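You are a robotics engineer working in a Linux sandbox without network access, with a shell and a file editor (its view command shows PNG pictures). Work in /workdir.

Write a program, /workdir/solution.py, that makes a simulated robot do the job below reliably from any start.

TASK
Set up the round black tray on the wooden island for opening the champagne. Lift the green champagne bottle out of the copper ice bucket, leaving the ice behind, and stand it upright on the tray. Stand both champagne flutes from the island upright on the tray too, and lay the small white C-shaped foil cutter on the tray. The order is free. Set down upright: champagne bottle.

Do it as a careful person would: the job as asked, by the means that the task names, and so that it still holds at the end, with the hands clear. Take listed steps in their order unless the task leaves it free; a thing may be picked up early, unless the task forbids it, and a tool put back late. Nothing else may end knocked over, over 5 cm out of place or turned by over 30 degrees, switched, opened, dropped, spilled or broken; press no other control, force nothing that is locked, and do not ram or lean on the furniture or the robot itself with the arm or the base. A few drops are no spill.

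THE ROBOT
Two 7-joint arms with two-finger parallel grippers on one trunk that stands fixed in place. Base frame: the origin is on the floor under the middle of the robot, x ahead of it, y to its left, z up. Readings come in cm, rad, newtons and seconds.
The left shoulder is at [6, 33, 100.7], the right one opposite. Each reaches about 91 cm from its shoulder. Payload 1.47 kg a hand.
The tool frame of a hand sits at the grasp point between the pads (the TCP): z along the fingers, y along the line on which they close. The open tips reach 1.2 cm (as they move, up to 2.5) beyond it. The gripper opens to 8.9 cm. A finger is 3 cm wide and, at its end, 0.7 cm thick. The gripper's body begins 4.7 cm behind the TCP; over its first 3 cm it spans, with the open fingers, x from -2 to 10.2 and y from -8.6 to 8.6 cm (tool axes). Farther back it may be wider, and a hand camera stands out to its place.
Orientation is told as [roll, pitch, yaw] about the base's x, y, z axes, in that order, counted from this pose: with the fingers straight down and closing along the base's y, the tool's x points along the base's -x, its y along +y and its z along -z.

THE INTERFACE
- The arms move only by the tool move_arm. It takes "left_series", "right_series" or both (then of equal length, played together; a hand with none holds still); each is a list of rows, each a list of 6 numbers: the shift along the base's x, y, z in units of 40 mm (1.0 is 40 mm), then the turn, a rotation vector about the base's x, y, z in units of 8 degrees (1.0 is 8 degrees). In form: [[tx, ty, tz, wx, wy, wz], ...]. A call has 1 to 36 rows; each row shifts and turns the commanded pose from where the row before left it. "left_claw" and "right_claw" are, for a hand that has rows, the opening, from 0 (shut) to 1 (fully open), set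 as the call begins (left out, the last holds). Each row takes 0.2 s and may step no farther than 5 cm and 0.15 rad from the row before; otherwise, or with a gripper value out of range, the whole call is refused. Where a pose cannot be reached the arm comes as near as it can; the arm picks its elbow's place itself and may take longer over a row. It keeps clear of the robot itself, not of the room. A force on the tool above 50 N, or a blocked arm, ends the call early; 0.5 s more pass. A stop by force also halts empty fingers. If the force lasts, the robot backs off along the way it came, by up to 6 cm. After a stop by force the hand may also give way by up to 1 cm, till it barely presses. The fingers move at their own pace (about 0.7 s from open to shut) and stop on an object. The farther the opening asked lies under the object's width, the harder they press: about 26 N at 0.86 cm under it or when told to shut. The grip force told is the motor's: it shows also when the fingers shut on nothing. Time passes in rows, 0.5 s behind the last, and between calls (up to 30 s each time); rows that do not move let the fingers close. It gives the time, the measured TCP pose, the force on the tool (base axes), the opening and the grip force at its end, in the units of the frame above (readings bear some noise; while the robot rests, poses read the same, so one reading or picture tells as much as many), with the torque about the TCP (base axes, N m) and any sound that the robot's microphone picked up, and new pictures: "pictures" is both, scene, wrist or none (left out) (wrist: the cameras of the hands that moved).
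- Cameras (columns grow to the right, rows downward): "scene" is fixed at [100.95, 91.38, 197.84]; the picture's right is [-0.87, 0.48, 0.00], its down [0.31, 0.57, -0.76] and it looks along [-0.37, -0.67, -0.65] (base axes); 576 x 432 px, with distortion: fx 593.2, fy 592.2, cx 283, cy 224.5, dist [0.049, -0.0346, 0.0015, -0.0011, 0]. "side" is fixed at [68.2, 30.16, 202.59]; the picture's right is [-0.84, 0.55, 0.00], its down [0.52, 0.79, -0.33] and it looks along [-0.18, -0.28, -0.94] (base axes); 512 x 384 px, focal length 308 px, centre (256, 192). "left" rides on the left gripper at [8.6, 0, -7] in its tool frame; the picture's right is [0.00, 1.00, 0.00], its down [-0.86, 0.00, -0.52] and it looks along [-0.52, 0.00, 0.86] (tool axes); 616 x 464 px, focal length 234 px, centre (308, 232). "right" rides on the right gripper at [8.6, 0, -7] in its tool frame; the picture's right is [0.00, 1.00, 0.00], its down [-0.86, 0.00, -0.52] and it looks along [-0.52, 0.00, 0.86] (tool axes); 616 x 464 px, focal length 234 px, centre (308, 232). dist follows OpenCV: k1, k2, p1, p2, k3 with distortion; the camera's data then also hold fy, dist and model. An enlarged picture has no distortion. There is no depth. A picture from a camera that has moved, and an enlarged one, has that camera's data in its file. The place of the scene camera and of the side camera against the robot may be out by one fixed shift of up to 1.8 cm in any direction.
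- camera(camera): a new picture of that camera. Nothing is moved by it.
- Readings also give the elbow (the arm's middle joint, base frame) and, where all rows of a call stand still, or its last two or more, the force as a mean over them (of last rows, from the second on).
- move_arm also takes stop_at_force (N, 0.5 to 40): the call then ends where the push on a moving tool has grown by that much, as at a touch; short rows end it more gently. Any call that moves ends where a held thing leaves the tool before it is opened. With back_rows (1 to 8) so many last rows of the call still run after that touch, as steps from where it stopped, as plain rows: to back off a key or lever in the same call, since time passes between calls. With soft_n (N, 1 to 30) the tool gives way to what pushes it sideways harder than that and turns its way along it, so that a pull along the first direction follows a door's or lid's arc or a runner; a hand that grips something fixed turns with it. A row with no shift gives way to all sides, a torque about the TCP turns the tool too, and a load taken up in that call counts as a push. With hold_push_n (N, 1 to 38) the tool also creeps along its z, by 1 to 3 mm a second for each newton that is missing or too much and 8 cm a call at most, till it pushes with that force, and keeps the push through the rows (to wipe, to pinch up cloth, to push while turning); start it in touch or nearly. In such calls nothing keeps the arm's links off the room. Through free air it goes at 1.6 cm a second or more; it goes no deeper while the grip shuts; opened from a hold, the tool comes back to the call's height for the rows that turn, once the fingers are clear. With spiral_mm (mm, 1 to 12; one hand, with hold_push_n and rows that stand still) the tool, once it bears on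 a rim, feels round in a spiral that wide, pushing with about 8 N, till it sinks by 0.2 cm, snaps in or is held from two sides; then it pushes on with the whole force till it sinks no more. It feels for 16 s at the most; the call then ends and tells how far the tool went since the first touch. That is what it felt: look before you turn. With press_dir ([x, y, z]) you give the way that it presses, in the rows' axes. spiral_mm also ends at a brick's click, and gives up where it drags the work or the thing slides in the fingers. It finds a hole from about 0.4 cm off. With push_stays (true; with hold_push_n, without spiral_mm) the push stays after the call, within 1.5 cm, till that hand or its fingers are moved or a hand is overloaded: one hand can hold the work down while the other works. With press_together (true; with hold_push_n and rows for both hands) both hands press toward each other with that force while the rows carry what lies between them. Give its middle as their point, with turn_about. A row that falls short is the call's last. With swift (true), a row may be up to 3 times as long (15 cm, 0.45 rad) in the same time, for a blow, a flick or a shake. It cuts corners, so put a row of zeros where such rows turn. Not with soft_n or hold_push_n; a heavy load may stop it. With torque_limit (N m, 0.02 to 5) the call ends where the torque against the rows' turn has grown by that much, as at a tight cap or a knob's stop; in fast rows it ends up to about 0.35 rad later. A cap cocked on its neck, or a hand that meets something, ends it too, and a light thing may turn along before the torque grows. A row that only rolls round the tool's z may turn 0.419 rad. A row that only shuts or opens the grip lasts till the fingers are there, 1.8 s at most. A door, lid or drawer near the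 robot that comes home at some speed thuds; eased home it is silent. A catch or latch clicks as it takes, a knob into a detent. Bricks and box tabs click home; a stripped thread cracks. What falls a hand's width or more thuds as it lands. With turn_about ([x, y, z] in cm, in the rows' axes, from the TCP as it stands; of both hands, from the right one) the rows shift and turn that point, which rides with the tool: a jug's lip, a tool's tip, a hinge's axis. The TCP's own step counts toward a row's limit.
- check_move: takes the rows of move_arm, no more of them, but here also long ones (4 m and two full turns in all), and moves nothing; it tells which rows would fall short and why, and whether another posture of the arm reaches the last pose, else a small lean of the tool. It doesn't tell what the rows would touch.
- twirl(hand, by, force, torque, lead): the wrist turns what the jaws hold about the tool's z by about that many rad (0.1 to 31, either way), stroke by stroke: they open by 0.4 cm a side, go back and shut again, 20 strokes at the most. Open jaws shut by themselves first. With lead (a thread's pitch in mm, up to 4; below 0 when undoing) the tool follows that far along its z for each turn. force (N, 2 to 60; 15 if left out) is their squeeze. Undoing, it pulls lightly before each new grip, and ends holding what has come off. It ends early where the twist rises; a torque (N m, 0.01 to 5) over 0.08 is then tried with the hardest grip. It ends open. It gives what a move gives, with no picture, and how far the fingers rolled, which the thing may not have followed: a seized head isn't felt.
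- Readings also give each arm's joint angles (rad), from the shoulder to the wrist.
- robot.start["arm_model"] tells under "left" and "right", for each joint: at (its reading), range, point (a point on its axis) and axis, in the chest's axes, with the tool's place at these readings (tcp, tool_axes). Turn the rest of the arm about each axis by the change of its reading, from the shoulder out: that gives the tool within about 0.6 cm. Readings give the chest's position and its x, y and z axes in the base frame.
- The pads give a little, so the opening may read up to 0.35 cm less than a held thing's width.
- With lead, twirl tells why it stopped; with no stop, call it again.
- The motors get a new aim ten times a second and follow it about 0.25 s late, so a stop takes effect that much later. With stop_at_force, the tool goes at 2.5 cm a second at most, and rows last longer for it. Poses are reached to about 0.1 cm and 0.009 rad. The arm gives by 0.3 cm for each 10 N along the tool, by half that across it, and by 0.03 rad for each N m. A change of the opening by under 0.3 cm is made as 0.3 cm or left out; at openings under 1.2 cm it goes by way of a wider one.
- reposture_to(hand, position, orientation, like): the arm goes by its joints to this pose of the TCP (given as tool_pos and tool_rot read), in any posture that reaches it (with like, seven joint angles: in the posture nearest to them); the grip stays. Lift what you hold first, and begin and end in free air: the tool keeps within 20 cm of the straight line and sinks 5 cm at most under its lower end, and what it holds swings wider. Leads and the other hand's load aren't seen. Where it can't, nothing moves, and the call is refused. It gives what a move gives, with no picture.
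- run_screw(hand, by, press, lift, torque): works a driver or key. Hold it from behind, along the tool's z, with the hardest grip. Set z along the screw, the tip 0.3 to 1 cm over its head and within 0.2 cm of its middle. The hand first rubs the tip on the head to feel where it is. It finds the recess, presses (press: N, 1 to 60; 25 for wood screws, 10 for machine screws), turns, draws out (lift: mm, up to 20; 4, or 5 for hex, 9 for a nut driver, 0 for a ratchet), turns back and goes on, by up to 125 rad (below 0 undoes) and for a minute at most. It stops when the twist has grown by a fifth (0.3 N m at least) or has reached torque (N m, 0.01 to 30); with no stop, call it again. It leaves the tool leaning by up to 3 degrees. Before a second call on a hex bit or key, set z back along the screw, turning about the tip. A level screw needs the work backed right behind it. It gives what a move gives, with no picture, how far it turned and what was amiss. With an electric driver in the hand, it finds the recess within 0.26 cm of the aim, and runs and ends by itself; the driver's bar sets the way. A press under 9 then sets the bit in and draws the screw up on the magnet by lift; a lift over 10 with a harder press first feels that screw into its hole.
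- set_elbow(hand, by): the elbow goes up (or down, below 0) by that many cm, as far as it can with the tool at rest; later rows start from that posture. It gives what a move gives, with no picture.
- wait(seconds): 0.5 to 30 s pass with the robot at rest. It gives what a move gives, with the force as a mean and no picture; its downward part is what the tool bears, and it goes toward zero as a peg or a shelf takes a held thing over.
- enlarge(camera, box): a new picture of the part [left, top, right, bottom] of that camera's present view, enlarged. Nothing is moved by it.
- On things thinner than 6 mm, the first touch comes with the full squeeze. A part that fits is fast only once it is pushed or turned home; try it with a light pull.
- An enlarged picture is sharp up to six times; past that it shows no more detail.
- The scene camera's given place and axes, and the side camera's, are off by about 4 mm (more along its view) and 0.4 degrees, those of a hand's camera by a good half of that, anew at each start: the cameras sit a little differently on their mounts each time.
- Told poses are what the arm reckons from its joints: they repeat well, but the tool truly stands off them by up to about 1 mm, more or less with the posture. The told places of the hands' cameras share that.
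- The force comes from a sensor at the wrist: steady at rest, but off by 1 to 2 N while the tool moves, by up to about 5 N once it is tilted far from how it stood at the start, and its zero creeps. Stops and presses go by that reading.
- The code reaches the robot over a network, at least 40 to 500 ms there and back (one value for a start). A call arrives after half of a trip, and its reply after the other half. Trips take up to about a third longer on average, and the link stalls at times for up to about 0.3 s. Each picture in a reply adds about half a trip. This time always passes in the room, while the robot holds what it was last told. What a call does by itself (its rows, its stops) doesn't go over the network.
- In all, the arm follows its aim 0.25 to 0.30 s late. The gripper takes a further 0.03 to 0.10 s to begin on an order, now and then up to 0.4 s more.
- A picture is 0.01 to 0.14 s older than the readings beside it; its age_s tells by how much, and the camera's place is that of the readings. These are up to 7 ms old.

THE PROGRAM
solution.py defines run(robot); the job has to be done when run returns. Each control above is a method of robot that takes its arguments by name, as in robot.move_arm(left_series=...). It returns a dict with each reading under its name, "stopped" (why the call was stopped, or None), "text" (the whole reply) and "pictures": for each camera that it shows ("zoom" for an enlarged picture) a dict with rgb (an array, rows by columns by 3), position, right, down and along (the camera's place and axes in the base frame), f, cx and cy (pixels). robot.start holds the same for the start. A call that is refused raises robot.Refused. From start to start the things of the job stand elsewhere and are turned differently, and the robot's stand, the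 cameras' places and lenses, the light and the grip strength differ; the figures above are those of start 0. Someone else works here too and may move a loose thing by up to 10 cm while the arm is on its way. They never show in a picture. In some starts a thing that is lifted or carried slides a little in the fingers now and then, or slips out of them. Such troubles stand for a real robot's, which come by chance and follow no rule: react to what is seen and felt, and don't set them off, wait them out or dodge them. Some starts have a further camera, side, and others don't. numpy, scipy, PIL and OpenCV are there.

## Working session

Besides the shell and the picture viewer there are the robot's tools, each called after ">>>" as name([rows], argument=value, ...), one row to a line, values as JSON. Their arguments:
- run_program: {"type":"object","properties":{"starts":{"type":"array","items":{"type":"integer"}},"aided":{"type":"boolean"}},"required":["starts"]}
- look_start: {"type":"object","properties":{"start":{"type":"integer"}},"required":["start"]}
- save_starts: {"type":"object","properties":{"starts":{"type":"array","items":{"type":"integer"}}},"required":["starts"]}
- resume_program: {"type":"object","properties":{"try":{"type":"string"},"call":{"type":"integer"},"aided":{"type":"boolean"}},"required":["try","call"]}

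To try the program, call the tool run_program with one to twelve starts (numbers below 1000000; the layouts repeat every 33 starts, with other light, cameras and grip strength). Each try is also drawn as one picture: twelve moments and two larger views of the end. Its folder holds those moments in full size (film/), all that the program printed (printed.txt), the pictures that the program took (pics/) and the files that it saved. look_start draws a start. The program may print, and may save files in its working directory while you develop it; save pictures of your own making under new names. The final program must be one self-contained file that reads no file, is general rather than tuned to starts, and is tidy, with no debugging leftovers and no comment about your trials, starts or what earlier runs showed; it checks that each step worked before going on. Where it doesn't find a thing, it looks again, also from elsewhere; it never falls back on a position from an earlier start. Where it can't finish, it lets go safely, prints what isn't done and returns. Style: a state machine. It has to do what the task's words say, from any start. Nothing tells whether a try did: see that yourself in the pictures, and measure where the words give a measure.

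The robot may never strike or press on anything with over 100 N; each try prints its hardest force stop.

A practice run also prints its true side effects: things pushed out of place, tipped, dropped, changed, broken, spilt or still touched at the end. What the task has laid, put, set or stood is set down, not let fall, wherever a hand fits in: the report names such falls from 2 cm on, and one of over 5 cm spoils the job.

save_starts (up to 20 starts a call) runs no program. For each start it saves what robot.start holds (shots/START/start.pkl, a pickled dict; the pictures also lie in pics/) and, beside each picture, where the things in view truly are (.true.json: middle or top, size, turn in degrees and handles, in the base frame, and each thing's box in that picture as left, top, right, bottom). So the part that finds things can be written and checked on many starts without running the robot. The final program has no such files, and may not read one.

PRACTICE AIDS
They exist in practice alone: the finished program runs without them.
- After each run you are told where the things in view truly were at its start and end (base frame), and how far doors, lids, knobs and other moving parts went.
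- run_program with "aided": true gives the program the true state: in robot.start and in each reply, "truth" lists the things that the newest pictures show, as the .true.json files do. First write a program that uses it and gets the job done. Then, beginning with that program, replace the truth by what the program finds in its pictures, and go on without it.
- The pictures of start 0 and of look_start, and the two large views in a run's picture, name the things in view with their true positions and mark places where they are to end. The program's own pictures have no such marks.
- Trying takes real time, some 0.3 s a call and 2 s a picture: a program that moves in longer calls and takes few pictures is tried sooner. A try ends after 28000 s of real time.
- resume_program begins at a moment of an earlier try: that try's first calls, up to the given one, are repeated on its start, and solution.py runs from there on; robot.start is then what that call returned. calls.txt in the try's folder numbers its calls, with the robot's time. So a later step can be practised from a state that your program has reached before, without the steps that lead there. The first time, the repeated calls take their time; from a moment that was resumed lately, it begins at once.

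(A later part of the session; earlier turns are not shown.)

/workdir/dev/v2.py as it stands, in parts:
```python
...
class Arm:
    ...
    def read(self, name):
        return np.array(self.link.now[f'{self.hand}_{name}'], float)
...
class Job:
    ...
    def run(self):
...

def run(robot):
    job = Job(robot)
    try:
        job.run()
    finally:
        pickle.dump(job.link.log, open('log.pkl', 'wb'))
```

>>> run_program(starts=[23,4,11], aided=true)

```text
start 23: the program ran to its end; ended at 124 s after 91 calls; force stops 0; side effects: none; picture: runs/008_start23/film.png
truly, at the start (base frame, cm): champagne bottle middle [37.1, -49.0, 112.0], turned 90.0 degrees; round tray middle [49.0, -10.0, 89.2], turned 90.0 degrees; foil cutter middle [27.4, -2.4, 88.6], turned 79.0 degrees; champagne flute middle [32.7, 17.8, 102.3], turned -158.0 degrees; champagne flute middle [75.2, 14.4, 102.3], turned 67.0 degrees; right bucket ring handle middle [38.1, -37.2, 103.3], turned to 0.1 degrees (shut 0.0, open 150.0); foil hood middle [37.6, -48.9, 127.3], turned 90.0 degrees; foil cutter jaw middle [30.3, -3.4, 88.6], turned to -0.0 degrees (shut 0.0, open 22.0); ice cube middle [32.9, -45.1, 94.8], turned -168.0 degrees; copper ice bucket middle [37.2, -49.3, 99.3], turned 86.0 degrees; ice cube middle [31.0, -49.1, 93.6], turned 99.0 degrees
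truly, at the end (base frame, cm): champagne bottle middle [43.9, -18.1, 103.4], turned 122.0 degrees; round tray middle [49.0, -10.0, 89.2], turned 90.0 degrees; foil cutter middle [39.4, -4.2, 89.0], turned 61.0 degrees; champagne flute middle [57.9, -13.1, 102.7], turned 167.0 degrees; champagne flute middle [53.9, -1.3, 102.7], turned 46.0 degrees; foil hood middle [44.3, -17.8, 118.7], turned 122.0 degrees; right bucket ring handle middle [38.1, -37.2, 103.3], turned to 0.1 degrees (shut 0.0, open 150.0)
truly, parts that move: right bucket ring handle turns from 0 (shut) to 150 (open) degrees: 0.1 at the start, 0.1 to 0.1 on the way, 0.1 at the end; foil cutter jaw turns from 0 (shut) to 22 (open) degrees: -0 at the start, -0 to -0 on the way, -0 at the end; right island drawer slides from 0 (shut) to 330 (open) mm: 0 at the start, 0 to 0 on the way, 0 at the end
0.23  2.26  0.07  1.12 -0.79] 
  [cutter around] t=98.5 l p=[26.71, -1.15, 93.2] F=[0.3, 0.1, 0.1] T=[-0.01, 0.05, 0.0] gap=3.25 g=0.0 q=[ 0.77 -0.2   0.25  2.35  0.06  0.99 -0.79] 
  [cutter around] t=101.8 l p=[26.72, -1.2, 90.53] F=[-0.1, 0.3, 0.9] T=[-0.03, 0.03, 0.01] gap=3.25 g=0.0 q=[ 0.77 -0.15  0.25  2.39  0.05  0.9  -0.78] ["stopped in row 13 (left hand): the force on the tool changed by as much as was asked; the commanded pose now lies on the row's line, as far along as t"]
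  table touch at -0.1700000000000017
  [cutter around] t=103.0 l p=[26.71, -1.19, 90.79] F=[0.1, 0.2, 0.2] T=[-0.03, 0.02, 0.0] gap=3.25 g=0.1 q=[ 0.77 -0.17  0.26  2.4   0.04  0.9  -0.76] 
  [cutter grip] t=104.6 l p=[26.71, -1.19, 90.77] F=[0.1, 0.1, 0.2] T=[-0.01, 0.02, -0.01] gap=1.27 g=19.9 q=[ 0.77 -0.16  0.26  2.4   0.04  0.9  -0.76] 
  [cutter lift] t=106.4 l p=[26.66, -1.16, 95.01] F=[0.1, 0.2, -0.3] T=[-0.01, 0.03, 0.0] gap=1.27 g=19.3 q=[ 0.77 -0.22  0.25  2.32  0.07  1.04 -0.79] 
  INHAND cutter lift [ 2.31 -1.   -0.11] tilt 1
  place [38.88 -2.76 91.1  -2.07  1.57] room 4.8 stretch 43.7
  travel room 4.8 hazard 0.0 [30.73 -1.69 95.01 -1.87  1.57 34.81 -2.22 95.01 -1.97  1.57] [38.88 -2.76 95.01 -2.07  1.57]
  [cutter carry] t=109.0 l p=[38.93, -2.71, 95.0] F=[0.2, 0.1, -0.3] T=[-0.02, 0.04, 0.01] gap=1.27 g=19.9 q=[ 0.68  0.07  0.15  2.   -0.02  1.07 -1.24] 
  INHAND cutter carry [ 1.85 -1.68 -0.1 ] tilt 0
  [cutter down] t=113.1 l p=[38.92, -2.74, 91.15] F=[0.1, 0.1, 0.5] T=[-0.06, 0.01, 0.0] gap=1.24 g=19.9 q=[ 0.68  0.12  0.15  2.07 -0.03  0.96 -1.23] ["stopped in row 17 (left hand): the force on the tool changed by as much as was asked; the commanded pose now lies on the row's line, as far along as t"]
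  touch at 0.04999999999999716
  [cutter down] t=114.7 l p=[38.92, -2.74, 91.15] F=[0.0, 0.4, 0.3] T=[-0.05, 0.01, 0.0] gap=3.16 g=0.0 q=[ 0.68  0.12  0.15  2.07 -0.03  0.96 -1.23] 
  [cutter placed] t=116.6 l p=[38.85, -2.71, 98.16] F=[0.1, 0.0, 0.0] T=[0.01, 0.01, 0.0] gap=3.16 g=0.1 q=[ 0.67  0.04  0.16  1.96 -0.01  1.14 -1.24] 
  [cutter placed] t=118.4 l p=[38.85, -2.71, 98.13] F=[0.1, 0.1, 0.1] T=[0.0, 0.02, 0.0] gap=8.87 g=0.0 q=[ 0.67  0.04  0.16  1.96 -0.01  1.14 -1.24] 
  travel room 5.0 hazard 0.0 [ 34.05   6.65 115.75  -1.95   1.45  35.72  15.31 124.69  -1.56   1.01] [ 36.    28.   134.    -1.24   0.6 ]
  [final] t=123.0 l p=[36.01, 27.98, 134.03] F=[0.1, 0.3, 0.3] T=[0.02, -0.05, -0.03] gap=8.87 g=0.0 q=[ 0.37 -0.67 -0.48  1.81  0.64  1.61 -1.16]

start 4: the program ran to its end; ended at 151 s after 92 calls; force stops 0; side effects: none; picture: runs/008_start4/film.png
truly, at the start (base frame, cm): champagne bottle middle [57.1, -39.0, 112.0], turned 90.0 degrees; round tray middle [69.0, 0.0, 89.2], turned 90.0 degrees; foil cutter middle [47.2, 5.8, 88.6], turned -1.0 degrees; champagne flute middle [52.8, 34.5, 102.3], turned -99.0 degrees; champagne flute middle [67.4, 23.9, 102.3], turned 101.0 degrees; foil cutter jaw middle [46.8, 2.8, 88.6], turned to -0.0 degrees (shut 0.0, open 22.0); foil hood middle [57.6, -38.9, 127.3], turned 90.0 degrees; right bucket ring handle middle [58.0, -27.2, 103.3], turned to 0.1 degrees (shut 0.0, open 150.0)
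truly, at the end (base frame, cm): champagne bottle middle [66.8, -9.3, 103.4], turned 113.0 degrees; round tray middle [69.0, 0.0, 89.2], turned 90.0 degrees; foil cutter middle [58.0, 2.7, 89.0], turned 71.0 degrees; champagne flute middle [78.4, -0.7, 102.7], turned -137.0 degrees; champagne flute middle [71.3, 9.8, 102.7], turned 90.0 degrees; foil hood middle [67.2, -9.0, 118.7], turned 113.0 degrees; right bucket ring handle middle [58.0, -27.2, 103.3], turned to 0.1 degrees (shut 0.0, open 150.0)
truly, parts that move: foil cutter jaw turns from 0 (shut) to 22 (open) degrees: -0 at the start, -0 to -0 on the way, -0 at the end; right bucket ring handle turns from 0 (shut) to 150 (open) degrees: 0.1 at the start, 0.1 to 0.1 on the way, 0.1 at the end; left bucket ring handle turns from 0 (shut) to 150 (open) degrees: -0.1 at the start, -0.1 to -0.1 on the way, -0.1 at the end; right island drawer slides from 0 (shut) to 330 (open) mm: 0 at the start, 0 to 0 on the way, 0 at the end
1.9   0.01  1.15  0.53] 
  [cutter around] t=117.2 l p=[48.25, 6.7, 93.15] F=[0.1, -0.3, 0.2] T=[0.04, 0.03, 0.0] gap=3.16 g=0.1 q=[ 0.64  0.13 -0.08  1.99  0.02  1.02  0.53] 
  [cutter around] t=121.0 l p=[48.36, 6.68, 90.5] F=[0.1, -0.4, 0.6] T=[0.07, 0.0, 0.0] gap=3.16 g=0.1 q=[ 0.64  0.16 -0.08  2.03  0.01  0.95  0.54] ["stopped in row 12 (left hand): the force on the tool changed by as much as was asked; the commanded pose now lies on the row's line, as far along as t"]
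  table touch at -0.20000000000000284
  [cutter around] t=122.4 l p=[48.34, 6.68, 90.72] F=[0.2, -0.3, 0.2] T=[0.03, 0.04, -0.01] gap=3.16 g=0.1 q=[ 0.63  0.15 -0.08  2.04  0.02  0.95  0.53] 
  [cutter grip] t=124.7 l p=[48.34, 6.68, 90.69] F=[-0.2, -0.4, 0.2] T=[0.06, -0.03, -0.01] gap=1.27 g=28.6 q=[ 0.63  0.15 -0.08  2.04  0.02  0.95  0.53] 
  [cutter lift] t=127.0 l p=[48.38, 6.64, 95.11] F=[0.2, -0.4, -0.3] T=[0.05, 0.03, 0.0] gap=1.27 g=28.0 q=[ 0.63  0.11 -0.08  1.95  0.01  1.08  0.53] 
  INHAND cutter lift [-0.6  -2.45 -0.11] tilt 1
  place [57.34  4.17 91.1   1.23  1.57] room 5.4 stretch 53.5
  travel room 5.3 hazard 0.0 [51.37  5.82 95.11  0.4   1.57 54.35  4.99 95.11  0.82  1.57] [57.34  4.17 95.11  1.23  1.57]
  [cutter carry] t=132.5 l p=[57.3, 4.21, 95.06] F=[-0.2, -0.5, -0.3] T=[0.06, -0.03, -0.01] gap=1.27 g=28.6 q=[ 0.67  0.43 -0.2   1.53  0.08  1.2   1.69] 
  INHAND cutter carry [ 2.09 -1.38  0.04] tilt 1
  [cutter down] t=137.1 l p=[57.32, 4.18, 91.11] F=[0.0, -0.4, 0.4] T=[0.07, 0.02, -0.01] gap=1.25 g=27.6 q=[ 0.67  0.45 -0.19  1.61  0.1   1.09  1.68] ["stopped in row 17 (left hand): the force on the tool changed by as much as was asked; the commanded pose now lies on the row's line, as far along as t"]
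  touch at 0.009999999999990905
  [cutter down] t=139.4 l p=[57.33, 4.17, 91.11] F=[0.2, -0.4, 0.4] T=[0.06, 0.04, -0.01] gap=3.16 g=0.0 q=[ 0.67  0.45 -0.19  1.61  0.1   1.09  1.68] 
  [cutter placed] t=141.4 l p=[57.32, 4.18, 98.12] F=[-0.3, -0.1, 0.2] T=[-0.01, -0.05, -0.01] gap=3.16 g=0.0 q=[ 0.67  0.4  -0.19  1.48  0.08  1.26  1.7 ] 
  [cutter placed] t=143.7 l p=[57.32, 4.17, 98.08] F=[0.1, -0.5, 0.2] T=[0.06, 0.02, -0.01] gap=8.88 g=0.0 q=[ 0.67  0.4  -0.19  1.48  0.08  1.26  1.7 ] 
  travel room 5.2 hazard 0.0 [ 50.21  12.11 110.05   0.59   1.25  43.11  20.06 122.03  -0.06   0.92] [ 36.   28.  134.   -0.7   0.6]
  [final] t=148.9 l p=[36.06, 27.98, 133.98] F=[1.6, -0.3, -0.5] T=[-0.03, 0.1, -0.1] gap=8.88 g=0.0 q=[ 1.11 -1.19 -0.39  2.07 -0.44  1.2  -0.01]

start 11: the program ran to its end; ended at 145 s after 105 calls; force stops 0; side effects: none; picture: runs/008_start11/film.png
truly, at the start (base frame, cm): champagne bottle middle [37.1, -59.0, 112.0], turned 90.0 degrees; round tray middle [49.0, -20.0, 89.2], turned 90.0 degrees; foil cutter middle [33.9, 2.3, 88.6], turned -102.0 degrees; champagne flute middle [31.6, 16.9, 102.3], turned -99.0 degrees; champagne flute middle [70.5, 15.2, 102.3], turned -36.0 degrees; right bucket ring handle middle [38.0, -47.2, 103.3], turned to 0.1 degrees (shut 0.0, open 150.0); foil hood middle [37.6, -58.9, 127.3], turned 90.0 degrees; foil cutter jaw middle [31.1, 3.4, 88.6], turned to -0.0 degrees (shut 0.0, open 22.0); copper ice bucket middle [37.2, -59.3, 99.3], turned 86.0 degrees
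truly, at the end (base frame, cm): champagne bottle middle [43.6, -28.3, 103.4], turned 73.0 degrees; round tray middle [49.0, -20.0, 89.2], turned 90.0 degrees; foil cutter middle [41.2, -12.3, 89.0], turned -21.0 degrees; champagne flute middle [57.7, -24.2, 102.7], turned -145.0 degrees; champagne flute middle [55.1, -12.1, 102.7], turned -57.0 degrees; foil hood middle [44.1, -28.3, 118.7], turned 73.0 degrees; right bucket ring handle middle [38.0, -47.2, 103.3], turned to 0.1 degrees (shut 0.0, open 150.0)
truly, parts that move: right bucket ring handle turns from 0 (shut) to 150 (open) degrees: 0.1 at the start, 0.1 to 0.1 on the way, 0.1 at the end; foil cutter jaw turns from 0 (shut) to 22 (open) degrees: -0 at the start, -0 to -0 on the way, -0 at the end
  [cutter placed] t=116.9 l p=[42.59, -11.68, 98.13] F=[-0.2, 0.0, -0.2] T=[0.0, -0.03, 0.0] gap=8.88 g=0.1 q=[ 0.55  0.38  0.41  1.53 -0.16  1.26  0.56] 
  plan flute [ 70.1   15.31 113.28  -0.27   0.6 ] cost 0.0 room 29.4 stretch 46.5
  plan flute [ 70.1   15.31 113.28  -0.27   0.6 ] cost 0.0 room 29.4 stretch 46.5
  elbow off [ 2.45  1.89 -0.24]
  travel room 3.2 hazard 0.6 [ 50.35  -3.18 111.16  -0.4    1.38  56.13   8.92 121.11  -0.09   1.03] [ 66.25  16.37 120.78  -0.27   0.6 ]
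  [flute standoff] t=121.3 l p=[66.24, 16.34, 120.84] F=[0.3, -0.9, 0.0] T=[0.08, 0.01, 0.1] gap=8.88 g=0.1 q=[ 0.22 -0.08  0.04  1.93  0.    0.33 -0.01] 
  [flute around] t=123.6 l p=[70.04, 15.31, 113.27] F=[0.4, -0.3, -0.2] T=[0.03, 0.02, 0.03] gap=8.88 g=0.1 q=[ 0.23  0.09  0.04  1.95 -0.    0.13  0.  ] 
  [flute grip] t=125.5 l p=[70.02, 15.32, 113.28] F=[0.2, -0.3, -0.1] T=[0.03, 0.0, 0.02] gap=5.64 g=28.0 q=[ 0.23  0.08  0.04  1.95 -0.    0.13  0.  ] 
  [flute lift] t=127.5 l p=[70.16, 15.35, 117.58] F=[0.1, -0.5, -1.5] T=[0.04, 0.01, 0.05] gap=5.64 g=27.7 q=[ 0.23  0.06  0.04  1.86 -0.01  0.25  0.01] 
  INHAND flute lift [ 0.54 -0.05 -0.28] tilt 0
  place [ 54.65 -11.67 113.68  -0.74   0.6 ] room 5.7 stretch 46.2
  travel room 6.0 hazard 0.0 [ 64.99   6.34 117.58  -0.43   0.6   59.82  -2.66 117.58  -0.59   0.6 ] [ 54.65 -11.67 117.58  -0.74   0.6 ]
  [flute carry] t=132.0 l p=[54.64, -11.77, 117.62] F=[0.7, -0.1, -1.8] T=[0.0, 0.04, -0.05] gap=5.53 g=27.8 q=[ 0.46  0.05  0.29  1.87 -0.05  0.25  0.04] 
  INHAND flute carry [ 0.46 -0.33 -1.12] tilt 0
  [flute down] t=135.6 l p=[54.65, -11.66, 114.78] F=[-0.1, 0.0, 1.4] T=[-0.02, -0.01, -0.02] gap=5.49 g=28.1 q=[ 0.46  0.06  0.28  1.94 -0.07  0.17  0.06] ["stopped in row 13 (left hand): the force on the tool changed by as much as was asked; the commanded pose now lies on the row's line, as far along as t"]
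  touch at 1.0976787633024827
  [flute down] t=137.5 l p=[54.66, -11.64, 114.62] F=[0.2, -0.2, -0.2] T=[0.01, -0.01, 0.02] gap=8.88 g=0.1 q=[ 0.46  0.06  0.28  1.94 -0.07  0.16  0.06] 
  [flute placed] t=139.6 l p=[51.66, -8.93, 122.19] F=[-0.1, -0.1, 0.1] T=[0.03, 0.0, 0.02] gap=8.88 g=0.1 q=[ 0.46 -0.11  0.28  1.91  0.06  0.36 -0.04] 
  travel room 4.1 hazard 0.1 [ 46.44   3.38 126.13  -0.93   0.6   41.22  15.69 130.06  -1.12   0.6 ] [ 36.    28.   134.    -1.31   0.6 ]
  [final] t=143.9 l p=[35.97, 28.11, 133.89] F=[-0.1, -0.2, -0.2] T=[0.01, -0.01, 0.03] gap=8.88 g=0.0 q=[ 0.72 -0.77 -0.61  1.79  0.45  1.55 -1.05]
```

```bash
cd /workdir; python3 - <<'E'
s=open('dev/v2.py').read()
s=s.replace("def run(robot):\n    job","def run(robot):\n    out = sys.stdout; sys.stdout = open('debug.txt', 'w')\n    job").replace("        pickle.dump(job.link.log, open('log.pkl', 'wb'))","        pickle.dump(job.link.log, open('log.pkl', 'wb'))\n        sys.stdout.close(); sys.stdout = out\n        for l in open('debug.txt'):\n            if l.startswith(('MOVED', 'LOST ', 'NOT')): print(l[:110].rstrip())")
open('dev/v2.py','w').write(s)
E
cp dev/v2.py solution.py; grep -h "INHAND\|MOVED\|elbow\|touch" runs/008*/printed.txt | cut -c1-120 | head -70
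```

```text
  elbow off [-0.37  0.65 -0.29]
  INHAND bottle lift [ 0.36 -0.24 -0.61] tilt 1
  INHAND bottle carry [ 0.43 -0.32 -1.11] tilt 1
  touch at 1.0003992007614784
MOVED bottle placed bottle [ 43.2  -27.93  88.4 ] [ 43.6 -28.3  88.4] tilt 0
  elbow off [-0.16 -1.55 -0.05]
  INHAND flute lift [ 0.24 -0.48 -4.67] tilt 1
MOVED flute lost flute [31.6 16.9 88. ] [31.3 16.4 88. ] tilt 0
  elbow off [-3.49 -8.33 -0.39]
  INHAND flute lift [ 0.35 -0.13 -0.39] tilt 1
  INHAND flute carry [ 0.16 -0.35 -0.58] tilt 0
  touch at 0.22918061998832684
  elbow off [ 0.23  0.6  -0.01]
  table touch at -0.18000000000000682
  INHAND cutter lift [-2.25  1.06 -0.06] tilt 1
  INHAND cutter carry [-1.4  -2.03 -0.16] tilt 1
  touch at 0.03999999999999204
  elbow off [ 2.45  1.89 -0.24]
  INHAND flute lift [ 0.54 -0.05 -0.28] tilt 0
  INHAND flute carry [ 0.46 -0.33 -1.12] tilt 0
  touch at 1.0976787633024827
  elbow off [-0.68  1.31 -0.5 ]
  INHAND bottle lift [ 0.31 -0.14 -1.27] tilt 1
  INHAND bottle carry [ 0.27  0.01 -1.25] tilt 1
  touch at 1.17039920076148
MOVED bottle placed bottle [ 44.05 -18.49  88.4 ] [ 43.9 -18.1  88.4] tilt 0
  elbow off [-0.06 -0.41  0.02]
  INHAND flute lift [ 0.26 -0.13 -0.25] tilt 1
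  INHAND flute carry [ 0.16 -0.18 -0.41] tilt 0
  touch at -0.021663454813747762
  elbow off [-0.55 -0.56  0.04]
  INHAND flute lift [ 0.31 -0.19 -0.27] tilt 0
  INHAND flute carry [ 0.17 -0.18 -0.28] tilt 0
  touch at -0.02232123669752184
  elbow off [-1.13 -1.74 -0.05]
  table touch at -0.1700000000000017
  INHAND cutter lift [ 2.31 -1.   -0.11] tilt 1
  INHAND cutter carry [ 1.85 -1.68 -0.1 ] tilt 0
  touch at 0.04999999999999716
  elbow off [-1.99  9.53 -3.55]
  elbow now [ 4.6  -5.88  1.46] [ 0.62 -0.47  0.24  1.53 -0.75  1.76  1.08] None
  INHAND bottle lift [ 0.34 -0.03 -0.19] tilt 0
  INHAND bottle carry [ 0.22  0.24 -0.24] tilt 0
  touch at 0.21039920076147212
  elbow off [ 0.65  3.45 -0.33]
  INHAND flute lift [ 0.49 -0.06 -0.37] tilt 0
  INHAND flute carry [ 0.31 -0.37 -0.33] tilt 1
  touch at 0.027678763302475318
  elbow off [-0.3  -0.39  0.09]
  INHAND flute lift [ 0.26 -0.14 -0.41] tilt 1
  INHAND flute carry [ 0.34 -0.25 -0.32] tilt 0
  touch at 0.027678763302475318
  elbow off [ 0.03  0.06 -0.05]
  table touch at -0.20000000000000284
  INHAND cutter lift [-0.6  -2.45 -0.11] tilt 1
  INHAND cutter carry [ 2.09 -1.38  0.04] tilt 1
  touch at 0.009999999999990905
```

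>>> run_program(starts=[1,2,3,5,7,10,13,16,27,28,30,31], aided=true)

```text
start 1: the program ran to its end; ended at 147 s after 92 calls; force stops 0; side effects: harm booked: foil torn (champagne, law fizz: 0 to 1); champagne foil came off; picture: runs/009_start1/film.png
truly, at the start (base frame, cm): champagne bottle middle [57.0, -39.0, 112.0], turned 90.0 degrees; round tray middle [69.0, 0.0, 89.2], turned 90.0 degrees; foil cutter middle [54.5, 24.0, 88.6], turned -65.0 degrees; champagne flute middle [54.7, 41.0, 102.3], turned 3.0 degrees; champagne flute middle [87.6, 37.7, 102.3], turned 33.0 degrees; right bucket ring handle middle [58.0, -27.2, 103.3], turned to 0.1 degrees (shut 0.0, open 150.0); foil hood middle [57.6, -38.9, 127.3], turned 90.0 degrees; foil cutter jaw middle [51.6, 23.1, 88.6], turned to -0.0 degrees (shut 0.0, open 22.0); ice cube middle [56.0, -32.8, 94.8], turned -169.0 degrees; copper ice bucket middle [57.2, -39.3, 99.3], turned 86.0 degrees; ice cube middle [60.4, -33.7, 94.4], turned 155.0 degrees
truly, at the end (base frame, cm): champagne bottle middle [59.5, -7.0, 103.4], turned 129.0 degrees; round tray middle [69.0, 0.0, 89.2], turned 90.0 degrees; foil cutter middle [57.9, 3.0, 89.0], turned 56.0 degrees; champagne flute middle [78.4, -0.6, 102.7], turned -35.0 degrees; champagne flute middle [71.1, 9.7, 102.7], turned 5.0 degrees; foil hood middle [59.9, -6.5, 119.9], turned 143.0 degrees; right bucket ring handle middle [58.0, -27.2, 103.3], turned to 0.1 degrees (shut 0.0, open 150.0)
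truly, parts that move: right bucket ring handle turns from 0 (shut) to 150 (open) degrees: 0.1 at the start, 0.1 to 0.1 on the way, 0.1 at the end; foil cutter jaw turns from 0 (shut) to 22 (open) degrees: -0 at the start, -0 to -0 on the way, -0 at the end; left bucket ring handle turns from 0 (shut) to 150 (open) degrees: -0.1 at the start, -0.1 to -0.1 on the way, -0.1 at the end; right island drawer slides from 0 (shut) to 330 (open) mm: 0 at the start, 0 to 0 on the way, 0 at the end
MOVED bottle placed bottle [66.81 -9.58 88.4 ] [59.6 -7.  88.4] tilt 0

start 2: the program ran to its end; ended at 150 s after 92 calls; force stops 0; side effects: none; picture: runs/009_start2/film.png
truly, at the start (base frame, cm): champagne bottle middle [57.1, -39.0, 112.0], turned 90.0 degrees; round tray middle [69.0, 0.0, 89.2], turned 90.0 degrees; foil cutter middle [47.3, 23.5, 88.6], turned 134.0 degrees; champagne flute middle [76.5, 33.9, 102.3], turned 105.0 degrees; champagne flute middle [64.7, 41.0, 102.3], turned -59.0 degrees; foil hood middle [57.6, -38.9, 127.3], turned 90.0 degrees; right bucket ring handle middle [58.0, -27.2, 103.3], turned to 0.1 degrees (shut 0.0, open 150.0)
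truly, at the end (base frame, cm): champagne bottle middle [59.1, -7.3, 103.4], turned 137.0 degrees; round tray middle [69.0, 0.0, 89.2], turned 90.0 degrees; foil cutter middle [59.0, 1.5, 89.0], turned 150.0 degrees; champagne flute middle [71.2, 9.8, 102.7], turned 84.0 degrees; champagne flute middle [78.4, -0.6, 102.7], turned -92.0 degrees; foil hood middle [59.3, -6.9, 118.7], turned 137.0 degrees; right bucket ring handle middle [58.0, -27.2, 103.3], turned to 0.1 degrees (shut 0.0, open 150.0); ice cube middle [52.8, -35.1, 94.8], turned -169.0 degrees; ice cube middle [56.0, -32.8, 94.8], turned -169.0 degrees; copper ice bucket middle [57.2, -39.3, 99.3], turned 86.0 degrees; ice cube middle [51.0, -39.1, 93.6], turned 99.0 degrees; ice cube middle [55.1, -38.3, 94.8], turned -170.0 degrees; ice cube middle [60.4, -33.7, 94.4], turned 155.0 degrees; ice cube middle [52.1, -42.7, 94.8], turned -170.0 degrees; ice cube middle [55.5, -41.8, 94.8], turned -170.0 degrees; ice cube middle [54.5, -35.1, 90.5], turned 127.0 degrees
truly, parts that move: right bucket ring handle turns from 0 (shut) to 150 (open) degrees: 0.1 at the start, 0.1 to 0.1 on the way, 0.1 at the end; foil cutter jaw turns from 0 (shut) to 22 (open) degrees: -0 at the start, -0 to -0 on the way, -0 at the end; right island drawer slides from 0 (shut) to 330 (open) mm: 0 at the start, 0 to 0 on the way, 0 at the end
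MOVED bottle placed bottle [66.81 -9.58 88.4 ] [59.4 -8.  88.3] tilt 3

start 3: the program ran to its end; ended at 199 s after 128 calls; force stops 0; side effects: flute tipped; flute was dropped, not set down; picture: runs/009_start3/film.png
truly, at the start (base frame, cm): champagne bottle middle [57.0, -44.0, 112.0], turned 90.0 degrees; round tray middle [69.0, -5.0, 89.2], turned 90.0 degrees; foil cutter middle [60.8, 31.2, 88.6], turned -84.0 degrees; champagne flute middle [59.2, 21.2, 102.3], turned -85.0 degrees; champagne flute middle [76.0, 25.8, 102.3], turned -118.0 degrees; right bucket ring handle middle [58.0, -32.2, 103.3], turned to 0.1 degrees (shut 0.0, open 150.0); foil hood middle [57.6, -43.9, 127.3], turned 90.0 degrees; ice cube middle [56.0, -37.8, 94.8], turned -169.0 degrees; copper ice bucket middle [57.2, -44.3, 99.3], turned 86.0 degrees; foil cutter jaw middle [57.8, 31.3, 88.6], turned to -0.0 degrees (shut 0.0, open 22.0); ice cube middle [51.0, -44.1, 93.6], turned 99.0 degrees; ice cube middle [60.4, -38.7, 94.4], turned 155.0 degrees
truly, at the end (base frame, cm): champagne bottle middle [66.8, -14.1, 103.4], turned 121.0 degrees; round tray middle [69.0, -5.0, 89.2], turned 90.0 degrees; foil cutter middle [59.4, -0.4, 89.0], turned -18.0 degrees; champagne flute middle [82.7, -22.3, 93.0], turned 17.0 degrees; champagne flute middle [72.0, 4.8, 102.7], turned -136.0 degrees; foil hood middle [67.1, -13.8, 118.7], turned 121.0 degrees; right bucket ring handle middle [58.0, -32.2, 103.3], turned to 0.1 degrees (shut 0.0, open 150.0)
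truly, parts that move: right bucket ring handle turns from 0 (shut) to 150 (open) degrees: 0.1 at the start, 0.1 to 0.1 on the way, 0.1 at the end; foil cutter jaw turns from 0 (shut) to 22 (open) degrees: -0 at the start, -0 to -0 on the way, -0 at the end; left bucket ring handle turns from 0 (shut) to 150 (open) degrees: -0.1 at the start, -0.1 to -0.1 on the way, -0.1 at the end; right island drawer slides from 0 (shut) to 330 (open) mm: 0 at the start, 0 to 0 on the way, 0 at the end
MOVED bottle placed bottle [ 66.23 -14.43  88.4 ] [ 66.8 -14.1  88.4] tilt 0
LOST flute flute carry [{'name': 'champagne bottle', 'centre': [66.8, -14.1, 103.4], 'size': [8.8, 8.8, 30.0],
MOVED flute lost flute [59.2 21.2 88. ] [76.  25.8 88. ] tilt 0
MOVED flute placed flute [78.34 -5.97 88.4 ] [77.2 -4.9 88.4] tilt 0
MOVED flute standoff flute [76.  25.8 88. ] [77.2 -4.9 88.4] tilt 0
LOST flute flute lift [{'name': 'champagne bottle', 'centre': [66.8, -14.1, 103.4], 'size': [8.8, 8.8, 30.0],

start 5: the program ran to its end; ended at 178 s after 101 calls; force stops 0; side effects: none; picture: runs/009_start5/film.png
truly, at the start (base frame, cm): champagne bottle middle [57.1, -44.0, 112.0], turned 90.0 degrees; round tray middle [69.0, -5.0, 89.2], turned 90.0 degrees; foil cutter middle [49.8, 9.3, 88.6], turned 90.0 degrees; champagne flute middle [51.2, 35.0, 102.3], turned -89.0 degrees; champagne flute middle [66.7, 33.9, 102.3], turned -133.0 degrees; foil cutter jaw middle [52.8, 8.9, 88.6], turned to -0.0 degrees (shut 0.0, open 22.0); right bucket ring handle middle [58.0, -32.2, 103.3], turned to 0.1 degrees (shut 0.0, open 150.0); foil hood middle [57.6, -43.9, 127.3], turned 90.0 degrees
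truly, at the end (base frame, cm): champagne bottle middle [57.3, -11.6, 103.4], turned 105.0 degrees; round tray middle [67.9, -5.5, 89.2], turned 89.0 degrees; foil cutter middle [57.5, -1.2, 89.0], turned 24.0 degrees; champagne flute middle [77.2, -6.7, 102.7], turned -121.0 degrees; champagne flute middle [70.9, 4.2, 102.7], turned -158.0 degrees; foil hood middle [57.7, -11.4, 118.7], turned 105.0 degrees; right bucket ring handle middle [58.0, -32.2, 103.3], turned to 0.1 degrees (shut 0.0, open 150.0)
truly, parts that move: foil cutter jaw turns from 0 (shut) to 22 (open) degrees: -0 at the start, -0 to -0 on the way, -0 at the end; right bucket ring handle turns from 0 (shut) to 150 (open) degrees: 0.1 at the start, 0.1 to 0.1 on the way, 0.1 at the end; left bucket ring handle turns from 0 (shut) to 150 (open) degrees: -0.1 at the start, -0.1 to -0.1 on the way, -0.1 at the end; right island drawer slides from 0 (shut) to 330 (open) mm: 0 at the start, 0 to 0 on the way, 0 at the end
MOVED bottle placed bottle [ 66.23 -14.43  88.4 ] [ 56.7 -13.5  88.1] tilt 8
MOVED cutter around cutter [51.1  9.8 88. ] [54.18 12.46 88.  ] tilt 0
MOVED tray [69. -5. 88.] [67.9 -5.5 88. ] [{'name': 'champagne bottle', 'centre': [57.3, -11.6, 103.4], 'size'

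start 7: the program ran to its end; ended at 131 s after 105 calls; force stops 0; side effects: harm booked: foil torn (champagne, law fizz: 0 to 1); champagne foil was pushed out of place; champagne foil came off; champagne was dropped, not set down; champagne foil was dropped, not set down; champagne bottle was let fall 12 cm into its place; picture: runs/009_start7/film.png
truly, at the start (base frame, cm): champagne bottle middle [52.1, -39.0, 112.0], turned 90.0 degrees; round tray middle [64.0, 0.0, 89.2], turned 90.0 degrees; foil cutter middle [42.9, 29.6, 88.6], turned -84.0 degrees; champagne flute middle [57.4, 25.8, 102.3], turned 113.0 degrees; champagne flute middle [77.2, 31.5, 102.3], turned 141.0 degrees; right bucket ring handle middle [53.1, -27.2, 103.3], turned to 0.1 degrees (shut 0.0, open 150.0); foil hood middle [52.6, -38.9, 127.3], turned 90.0 degrees; foil cutter jaw middle [39.9, 29.7, 88.5], turned to -0.0 degrees (shut 0.0, open 22.0)
truly, at the end (base frame, cm): champagne bottle middle [57.3, -35.5, 111.1], turned 93.0 degrees; round tray middle [64.0, 0.0, 89.2], turned 90.0 degrees; foil cutter middle [54.8, 4.4, 89.0], turned -38.0 degrees; champagne flute middle [73.2, -0.7, 102.7], turned 94.0 degrees; champagne flute middle [66.8, 9.5, 102.7], turned 121.0 degrees; wire cork cage middle [61.3, -32.1, 125.5], turned 93.0 degrees; champagne cork middle [61.2, -32.2, 125.1], turned 93.0 degrees; right bucket ring handle middle [53.1, -27.2, 103.3], turned to 0.5 degrees (shut 0.0, open 150.0); copper ice bucket middle [52.2, -39.3, 99.3], turned 86.0 degrees; foil hood middle [53.6, -46.0, 99.1], turned -164.0 degrees; ice cube middle [51.4, -32.8, 94.9], turned -168.0 degrees
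truly, parts that move: right bucket ring handle turns from 0 (shut) to 150 (open) degrees: 0.1 at the start, 0.1 to 0.5 on the way, 0.5 at the end; foil cutter jaw turns from 0 (shut) to 22 (open) degrees: -0 at the start, -0 to -0 on the way, -0 at the end; wire cage loop turns from 0 (shut) to 1080 (open) degrees: -0 at the start, -0 to -0 on the way, 0 at the end; wire cage stem turns from 0 (shut) to 90 (open) degrees: 0 at the start, 0 to 0 on the way, 0 at the end; right island drawer slides from 0 (shut) to 330 (open) mm: 0 at the start, 0 to 0 on the way, 0 at the end
LOST bottle bottle lift [{'name': 'champagne bottle', 'centre': [52.3, -38.4, 124.0], 'size': [8.8, 8.8, 30.0]
MOVED bottle lost bottle [ 52.1 -39.   97. ] [ 54.4 -33.2  95.2] tilt 23
MOVED bottle standoff bottle [ 54.4 -33.2  95.2] [ 54.4 -33.2  95.2] tilt 23
MOVED bottle around bottle [ 54.4 -33.2  95.2] [ 55.9 -34.   94.9] tilt 21
MOVED bottle standoff bottle [ 55.9 -34.   94.9] [ 55.8 -34.   94.9] tilt 21
MOVED bottle around bottle [ 55.8 -34.   94.9] [ 56.3 -34.3  94.9] tilt 21
LOST bottle bottle lift [{'name': 'champagne bottle', 'centre': [57.3, -35.5, 111.1], 'size': [8.8, 8.8, 30.0]
MOVED bottle lost bottle [ 56.3 -34.3  94.9] [ 57.3 -35.5  94.9] tilt 20

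start 10: the program ran to its end; ended at 130 s after 91 calls; force stops 0; side effects: none; picture: runs/009_start10/film.png
truly, at the start (base frame, cm): champagne bottle middle [52.1, -44.0, 112.0], turned 90.0 degrees; round tray middle [64.0, -5.0, 89.2], turned 90.0 degrees; foil cutter middle [56.4, 21.7, 88.6], turned 137.0 degrees; champagne flute middle [57.3, 31.7, 102.3], turned -129.0 degrees; champagne flute middle [89.8, 16.4, 102.3], turned -109.0 degrees; right bucket ring handle middle [53.0, -32.2, 103.3], turned to 0.1 degrees (shut 0.0, open 150.0); foil hood middle [52.6, -43.9, 127.3], turned 90.0 degrees; ice cube middle [51.0, -37.8, 94.8], turned -169.0 degrees; ice cube middle [47.9, -40.1, 94.8], turned -169.0 degrees; copper ice bucket middle [52.2, -44.3, 99.3], turned 86.0 degrees; ice cube middle [55.4, -38.7, 94.4], turned 155.0 degrees; ice cube middle [46.0, -44.1, 93.6], turned 99.0 degrees; foil cutter jaw middle [58.7, 23.6, 88.6], turned to -0.0 degrees (shut 0.0, open 22.0)
truly, at the end (base frame, cm): champagne bottle middle [60.7, -14.1, 103.4], turned 115.0 degrees; round tray middle [64.0, -5.0, 89.2], turned 90.0 degrees; foil cutter middle [56.0, -1.4, 89.0], turned -116.0 degrees; champagne flute middle [73.4, -6.3, 102.7], turned -175.0 degrees; champagne flute middle [67.3, 4.3, 102.7], turned -123.0 degrees; foil hood middle [61.1, -13.8, 118.7], turned 115.0 degrees; right bucket ring handle middle [53.0, -32.2, 103.3], turned to 0.1 degrees (shut 0.0, open 150.0)
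truly, parts that move: right bucket ring handle turns from 0 (shut) to 150 (open) degrees: 0.1 at the start, 0.1 to 0.1 on the way, 0.1 at the end; foil cutter jaw turns from 0 (shut) to 22 (open) degrees: -0 at the start, -0 to -0 on the way, -0 at the end; right island drawer slides from 0 (shut) to 330 (open) mm: 0 at the start, 0 to 0 on the way, 0 at the end

start 13: the program ran to its end; ended at 163 s after 92 calls; force stops 0; side effects: none; picture: runs/009_start13/film.png
truly, at the start (base frame, cm): champagne bottle middle [62.0, -34.0, 112.0], turned 90.0 degrees; round tray middle [74.0, 5.0, 89.2], turned 90.0 degrees; foil cutter middle [56.9, 27.3, 88.6], turned -170.0 degrees; champagne flute middle [53.8, 35.1, 102.3], turned -93.0 degrees; champagne flute middle [71.6, 44.6, 102.3], turned 107.0 degrees; foil hood middle [62.6, -33.9, 127.3], turned 90.0 degrees; right bucket ring handle middle [63.0, -22.2, 103.3], turned to 0.1 degrees (shut 0.0, open 150.0)
truly, at the end (base frame, cm): champagne bottle middle [72.8, -4.7, 103.4], turned 103.0 degrees; round tray middle [74.0, 5.0, 89.2], turned 90.0 degrees; foil cutter middle [65.4, 7.1, 89.0], turned -104.0 degrees; champagne flute middle [83.3, 5.5, 102.7], turned -133.0 degrees; champagne flute middle [75.2, 14.7, 102.7], turned 83.0 degrees; right bucket ring handle middle [63.0, -22.2, 103.3], turned to 0.1 degrees (shut 0.0, open 150.0); foil hood middle [73.3, -4.5, 118.7], turned 103.0 degrees
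truly, parts that move: right bucket ring handle turns from 0 (shut) to 150 (open) degrees: 0.1 at the start, 0.1 to 0.1 on the way, 0.1 at the end; left bucket ring handle turns from 0 (shut) to 150 (open) degrees: -0.1 at the start, -0.1 to -0.1 on the way, -0.1 at the end; foil cutter jaw turns from 0 (shut) to 22 (open) degrees: -0 at the start, -0 to -0 on the way, -0 at the end; right island drawer slides from 0 (shut) to 330 (open) mm: 0 at the start, 0 to 0 on the way, 0 at the end

start 16: the program ran to its end; ended at 162 s after 107 calls; force stops 0; side effects: champagne foil tipped; harm booked: foil torn (champagne, law fizz: 0 to 1); champagne foil was pushed out of place; champagne foil came off; picture: runs/009_start16/film.png
truly, at the start (base frame, cm): champagne bottle middle [57.1, -39.0, 112.0], turned 90.0 degrees; round tray middle [69.0, 0.0, 89.2], turned 90.0 degrees; foil cutter middle [47.1, 10.3, 88.6], turned 106.0 degrees; champagne flute middle [55.0, 40.2, 102.3], turned -146.0 degrees; champagne flute middle [90.3, 36.2, 102.3], turned 90.0 degrees; foil hood middle [57.6, -38.9, 127.3], turned 90.0 degrees; foil cutter jaw middle [50.0, 10.7, 88.6], turned to -0.0 degrees (shut 0.0, open 22.0); right bucket ring handle middle [58.0, -27.2, 103.3], turned to 0.1 degrees (shut 0.0, open 150.0)
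truly, at the end (base frame, cm): champagne bottle middle [66.8, -9.4, 103.4], turned 115.0 degrees; round tray middle [69.0, 0.0, 89.2], turned 90.0 degrees; foil cutter middle [58.1, 2.7, 89.0], turned 79.0 degrees; champagne flute middle [78.3, -0.3, 102.7], turned 158.0 degrees; champagne flute middle [71.3, 9.7, 102.7], turned 68.0 degrees; wire cork cage middle [66.8, -9.4, 118.7], turned 115.0 degrees; champagne cork middle [66.8, -9.4, 118.3], turned 115.0 degrees; right bucket ring handle middle [58.0, -27.2, 103.3], turned to 0.1 degrees (shut 0.0, open 150.0)
truly, parts that move: foil cutter jaw turns from 0 (shut) to 22 (open) degrees: -0 at the start, -0 to -0 on the way, -0 at the end; right bucket ring handle turns from 0 (shut) to 150 (open) degrees: 0.1 at the start, 0.1 to 0.1 on the way, 0.1 at the end; left bucket ring handle turns from 0 (shut) to 150 (open) degrees: -0.1 at the start, -0.1 to -0.1 on the way, -0.1 at the end; wire cage loop turns from 0 (shut) to 1080 (open) degrees: 0 at the start, 0 to 0 on the way, 0 at the end; wire cage stem turns from 0 (shut) to 90 (open) degrees: 0 at the start, 0 to 0 on the way, 0 at the end; right island drawer slides from 0 (shut) to 330 (open) mm: 0 at the start, 0 to 0 on the way, 0 at the end
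LOST bottle bottle lift [{'name': 'champagne bottle', 'centre': [57.6, -38.9, 112.0], 'size': [8.8, 8.8, 30.0]
MOVED bottle lost bottle [ 57.1 -39.   97. ] [ 57.6 -38.9  97. ] tilt 0

start 27: the program ran to its end; ended at 146 s after 107 calls; force stops 0; side effects: none; picture: runs/009_start27/film.png
truly, at the start (base frame, cm): champagne bottle middle [57.1, -34.0, 112.0], turned 90.0 degrees; round tray middle [69.0, 5.0, 89.2], turned 90.0 degrees; foil cutter middle [56.1, 30.0, 88.6], turned 5.0 degrees; champagne flute middle [60.4, 46.2, 102.3], turned -51.0 degrees; champagne flute middle [80.9, 42.9, 102.3], turned -148.0 degrees; right bucket ring handle middle [58.0, -22.2, 103.3], turned to 0.1 degrees (shut 0.0, open 150.0); foil hood middle [57.6, -33.9, 127.3], turned 90.0 degrees; foil cutter jaw middle [56.0, 27.0, 88.6], turned to -0.0 degrees (shut 0.0, open 22.0)
truly, at the end (base frame, cm): champagne bottle middle [67.2, -4.8, 103.4], turned 105.0 degrees; round tray middle [69.0, 5.0, 89.2], turned 90.0 degrees; foil cutter middle [58.7, 8.4, 89.0], turned -11.0 degrees; champagne flute middle [78.2, 5.1, 102.7], turned -103.0 degrees; champagne flute middle [70.8, 15.2, 102.7], turned -171.0 degrees; right bucket ring handle middle [58.0, -22.2, 103.3], turned to 0.1 degrees (shut 0.0, open 150.0); foil hood middle [67.6, -4.6, 118.7], turned 105.0 degrees; left bucket ring handle middle [56.3, -46.5, 103.3], turned to -0.1 degrees (shut 0.0, open 150.0)
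truly, parts that move: right bucket ring handle turns from 0 (shut) to 150 (open) degrees: 0.1 at the start, 0.1 to 0.1 on the way, 0.1 at the end; foil cutter jaw turns from 0 (shut) to 22 (open) degrees: -0 at the start, -0 to -0 on the way, -0 at the end; left bucket ring handle turns from 0 (shut) to 150 (open) degrees: -0.1 at the start, -0.1 to -0.1 on the way, -0.1 at the end; right island drawer slides from 0 (shut) to 330 (open) mm: 0 at the start, 0 to 0 on the way, 0 at the end
LOST bottle bottle lift [{'name': 'champagne bottle', 'centre': [57.1, -34.0, 112.0], 'size': [8.8, 8.8, 30.0]
MOVED flute placed flute [70.66 14.88 88.4 ] [70.8 15.2 88.4] tilt 0

start 28: the program ran to its end; ended at 148 s after 91 calls; force stops 0; side effects: none; picture: runs/009_start28/film.png
truly, at the start (base frame, cm): champagne bottle middle [52.1, -44.0, 112.0], turned 90.0 degrees; round tray middle [64.0, -5.0, 89.2], turned 90.0 degrees; foil cutter middle [66.0, 17.6, 88.6], turned 43.0 degrees; champagne flute middle [46.6, 25.2, 102.3], turned -141.0 degrees; champagne flute middle [73.1, 33.8, 102.3], turned -157.0 degrees; foil hood middle [52.6, -43.9, 127.3], turned 90.0 degrees; right bucket ring handle middle [53.0, -32.2, 103.3], turned to 0.1 degrees (shut 0.0, open 150.0)
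truly, at the end (base frame, cm): champagne bottle middle [61.4, -14.1, 103.4], turned 125.0 degrees; round tray middle [64.0, -5.0, 89.2], turned 90.0 degrees; foil cutter middle [53.5, -1.2, 89.0], turned 65.0 degrees; champagne flute middle [73.3, -6.2, 102.7], turned 176.0 degrees; champagne flute middle [67.1, 4.3, 102.7], turned 178.0 degrees; foil hood middle [61.8, -13.7, 118.7], turned 125.0 degrees; right bucket ring handle middle [53.0, -32.2, 103.3], turned to 0.1 degrees (shut 0.0, open 150.0)
truly, parts that move: right bucket ring handle turns from 0 (shut) to 150 (open) degrees: 0.1 at the start, 0.1 to 0.1 on the way, 0.1 at the end; left bucket ring handle turns from 0 (shut) to 150 (open) degrees: -0.1 at the start, -0.1 to -0.1 on the way, -0.1 at the end; foil cutter jaw turns from 0 (shut) to 22 (open) degrees: -0 at the start, -0 to -0 on the way, -0 at the end; right island drawer slides from 0 (shut) to 330 (open) mm: 0 at the start, 0 to 0 on the way, 0 at the end
MOVED bottle placed bottle [ 60.88 -14.32  88.4 ] [ 61.4 -14.1  88.4] tilt 0
MOVED cutter placed cutter [54.54 -1.19 88.4 ] [54.89 -1.3  88.4 ] tilt 0

start 30: the program ran to its end; ended at 139 s after 117 calls; force stops 0; side effects: none; picture: runs/009_start30/film.png
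truly, at the start (base frame, cm): champagne bottle middle [62.1, -34.0, 112.0], turned 90.0 degrees; round tray middle [74.0, 5.0, 89.2], turned 90.0 degrees; foil cutter middle [54.8, 19.3, 88.6], turned 90.0 degrees; champagne flute middle [73.2, 36.5, 102.3], turned -74.0 degrees; champagne flute middle [85.2, 33.1, 102.3], turned -119.0 degrees; left bucket ring handle middle [61.3, -46.5, 103.3], turned to -0.1 degrees (shut 0.0, open 150.0); foil hood middle [62.6, -33.9, 127.3], turned 90.0 degrees; ice cube middle [57.1, -37.7, 94.8], turned -170.0 degrees; ice cube middle [62.4, -40.7, 94.8], turned 125.0 degrees; ice cube middle [60.5, -36.8, 94.8], turned -170.0 degrees; ice cube middle [56.0, -34.1, 93.6], turned 99.0 degrees; copper ice bucket middle [62.2, -34.3, 99.3], turned 86.0 degrees; foil cutter jaw middle [57.8, 18.9, 88.6], turned to -0.0 degrees (shut 0.0, open 22.0); ice cube middle [66.0, -39.6, 93.7], turned -55.0 degrees
truly, at the end (base frame, cm): champagne bottle middle [62.1, -34.0, 112.0], turned 90.0 degrees; round tray middle [74.0, 5.0, 89.2], turned 90.0 degrees; foil cutter middle [64.0, 5.7, 89.0], turned 156.0 degrees; champagne flute middle [83.9, 5.8, 102.7], turned -96.0 degrees; champagne flute middle [75.4, 15.0, 102.7], turned -127.0 degrees; foil hood middle [62.6, -33.9, 127.3], turned 90.0 degrees
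truly, parts that move: left bucket ring handle turns from 0 (shut) to 150 (open) degrees: -0.1 at the start, -0.1 to -0.1 on the way, -0.1 at the end; foil cutter jaw turns from 0 (shut) to 22 (open) degrees: -0 at the start, -0 to -0 on the way, -0 at the end; right bucket ring handle turns from 0 (shut) to 150 (open) degrees: 0.1 at the start, 0.1 to 0.1 on the way, 0.1 at the end; right island drawer slides from 0 (shut) to 330 (open) mm: 0 at the start, 0 to 0 on the way, 0 at the end
LOST bottle bottle lift [{'name': 'champagne bottle', 'centre': [62.1, -34.0, 112.0], 'size': [8.8, 8.8, 30.0]
LOST bottle bottle lift [{'name': 'champagne bottle', 'centre': [62.1, -34.0, 112.0], 'size': [8.8, 8.8, 30.0]
LOST bottle bottle lift [{'name': 'champagne bottle', 'centre': [62.1, -34.0, 112.0], 'size': [8.8, 8.8, 30.0]
MOVED flute placed flute [83.38  5.46 88.4 ] [83.9  5.8 88.4] tilt 0

start 31: the program ran to its end; ended at 174 s after 131 calls; force stops 0; side effects: flute tipped; flute was dropped, not set down; picture: runs/009_start31/film.png
truly, at the start (base frame, cm): champagne bottle middle [62.1, -44.0, 112.0], turned 90.0 degrees; round tray middle [74.0, -5.0, 89.2], turned 90.0 degrees; foil cutter middle [57.1, 18.5, 88.6], turned 117.0 degrees; champagne flute middle [72.1, 23.3, 102.3], turned -8.0 degrees; champagne flute middle [86.5, 33.8, 102.3], turned -174.0 degrees
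truly, at the end (base frame, cm): champagne bottle middle [71.2, -16.4, 103.4], turned 131.0 degrees; round tray middle [72.0, -7.3, 89.2], turned 98.0 degrees; foil cutter middle [63.1, -4.9, 89.0], turned -172.0 degrees; champagne flute middle [97.4, -15.7, 91.4], turned -123.0 degrees; champagne flute middle [72.9, 4.4, 102.7], turned 109.0 degrees; foil hood middle [71.5, -16.0, 118.7], turned 131.0 degrees; right bucket ring handle middle [63.0, -32.2, 103.3], turned to 0.1 degrees (shut 0.0, open 150.0)
truly, parts that move: right bucket ring handle turns from 0 (shut) to 150 (open) degrees: 0.1 at the start, 0.1 to 0.1 on the way, 0.1 at the end; foil cutter jaw turns from 0 (shut) to 22 (open) degrees: -0 at the start, -0 to -0 on the way, -0 at the end; right island drawer slides from 0 (shut) to 330 (open) mm: 0 at the start, 0 to 0 on the way, 0 at the end
MOVED bottle placed bottle [ 71.55 -14.51  88.4 ] [ 71.9 -13.9  88.4] tilt 0
LOST flute flute carry [{'name': 'champagne bottle', 'centre': [71.2, -16.4, 103.4], 'size': [8.8, 8.8, 30.0],
MOVED flute lost flute [72.1 23.3 88. ] [86.5 33.8 88. ] tilt 0
MOVED tray [74. -5. 88.] [72.  -7.3 88. ] [{'name': 'champagne bottle', 'centre': [71.2, -16.4, 103.4], 'size'
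LOST flute flute lift [{'name': 'champagne bottle', 'centre': [71.2, -16.4, 103.4], 'size': [8.8, 8.8, 30.0],
MOVED flute lost flute [86.5 33.8 88. ] [86.6 34.2 88. ] tilt 0
MOVED flute standoff flute [86.5 33.8 88. ] [86.6 34.2 88. ] tilt 0
MOVED flute placed flute [81.34 -8.32 88.4 ] [81.1 -7.7 88.4] tilt 0
MOVED flute standoff flute [86.6 34.2 88. ] [81.1 -7.7 88.4] tilt 0
LOST flute flute carry [{'name': 'champagne bottle', 'centre': [71.2, -16.4, 103.4], 'size': [8.8, 8.8, 30.0],
MOVED flute lost flute [81.1 -7.7 88.4] [72.9  4.6 88.4] tilt 1
```

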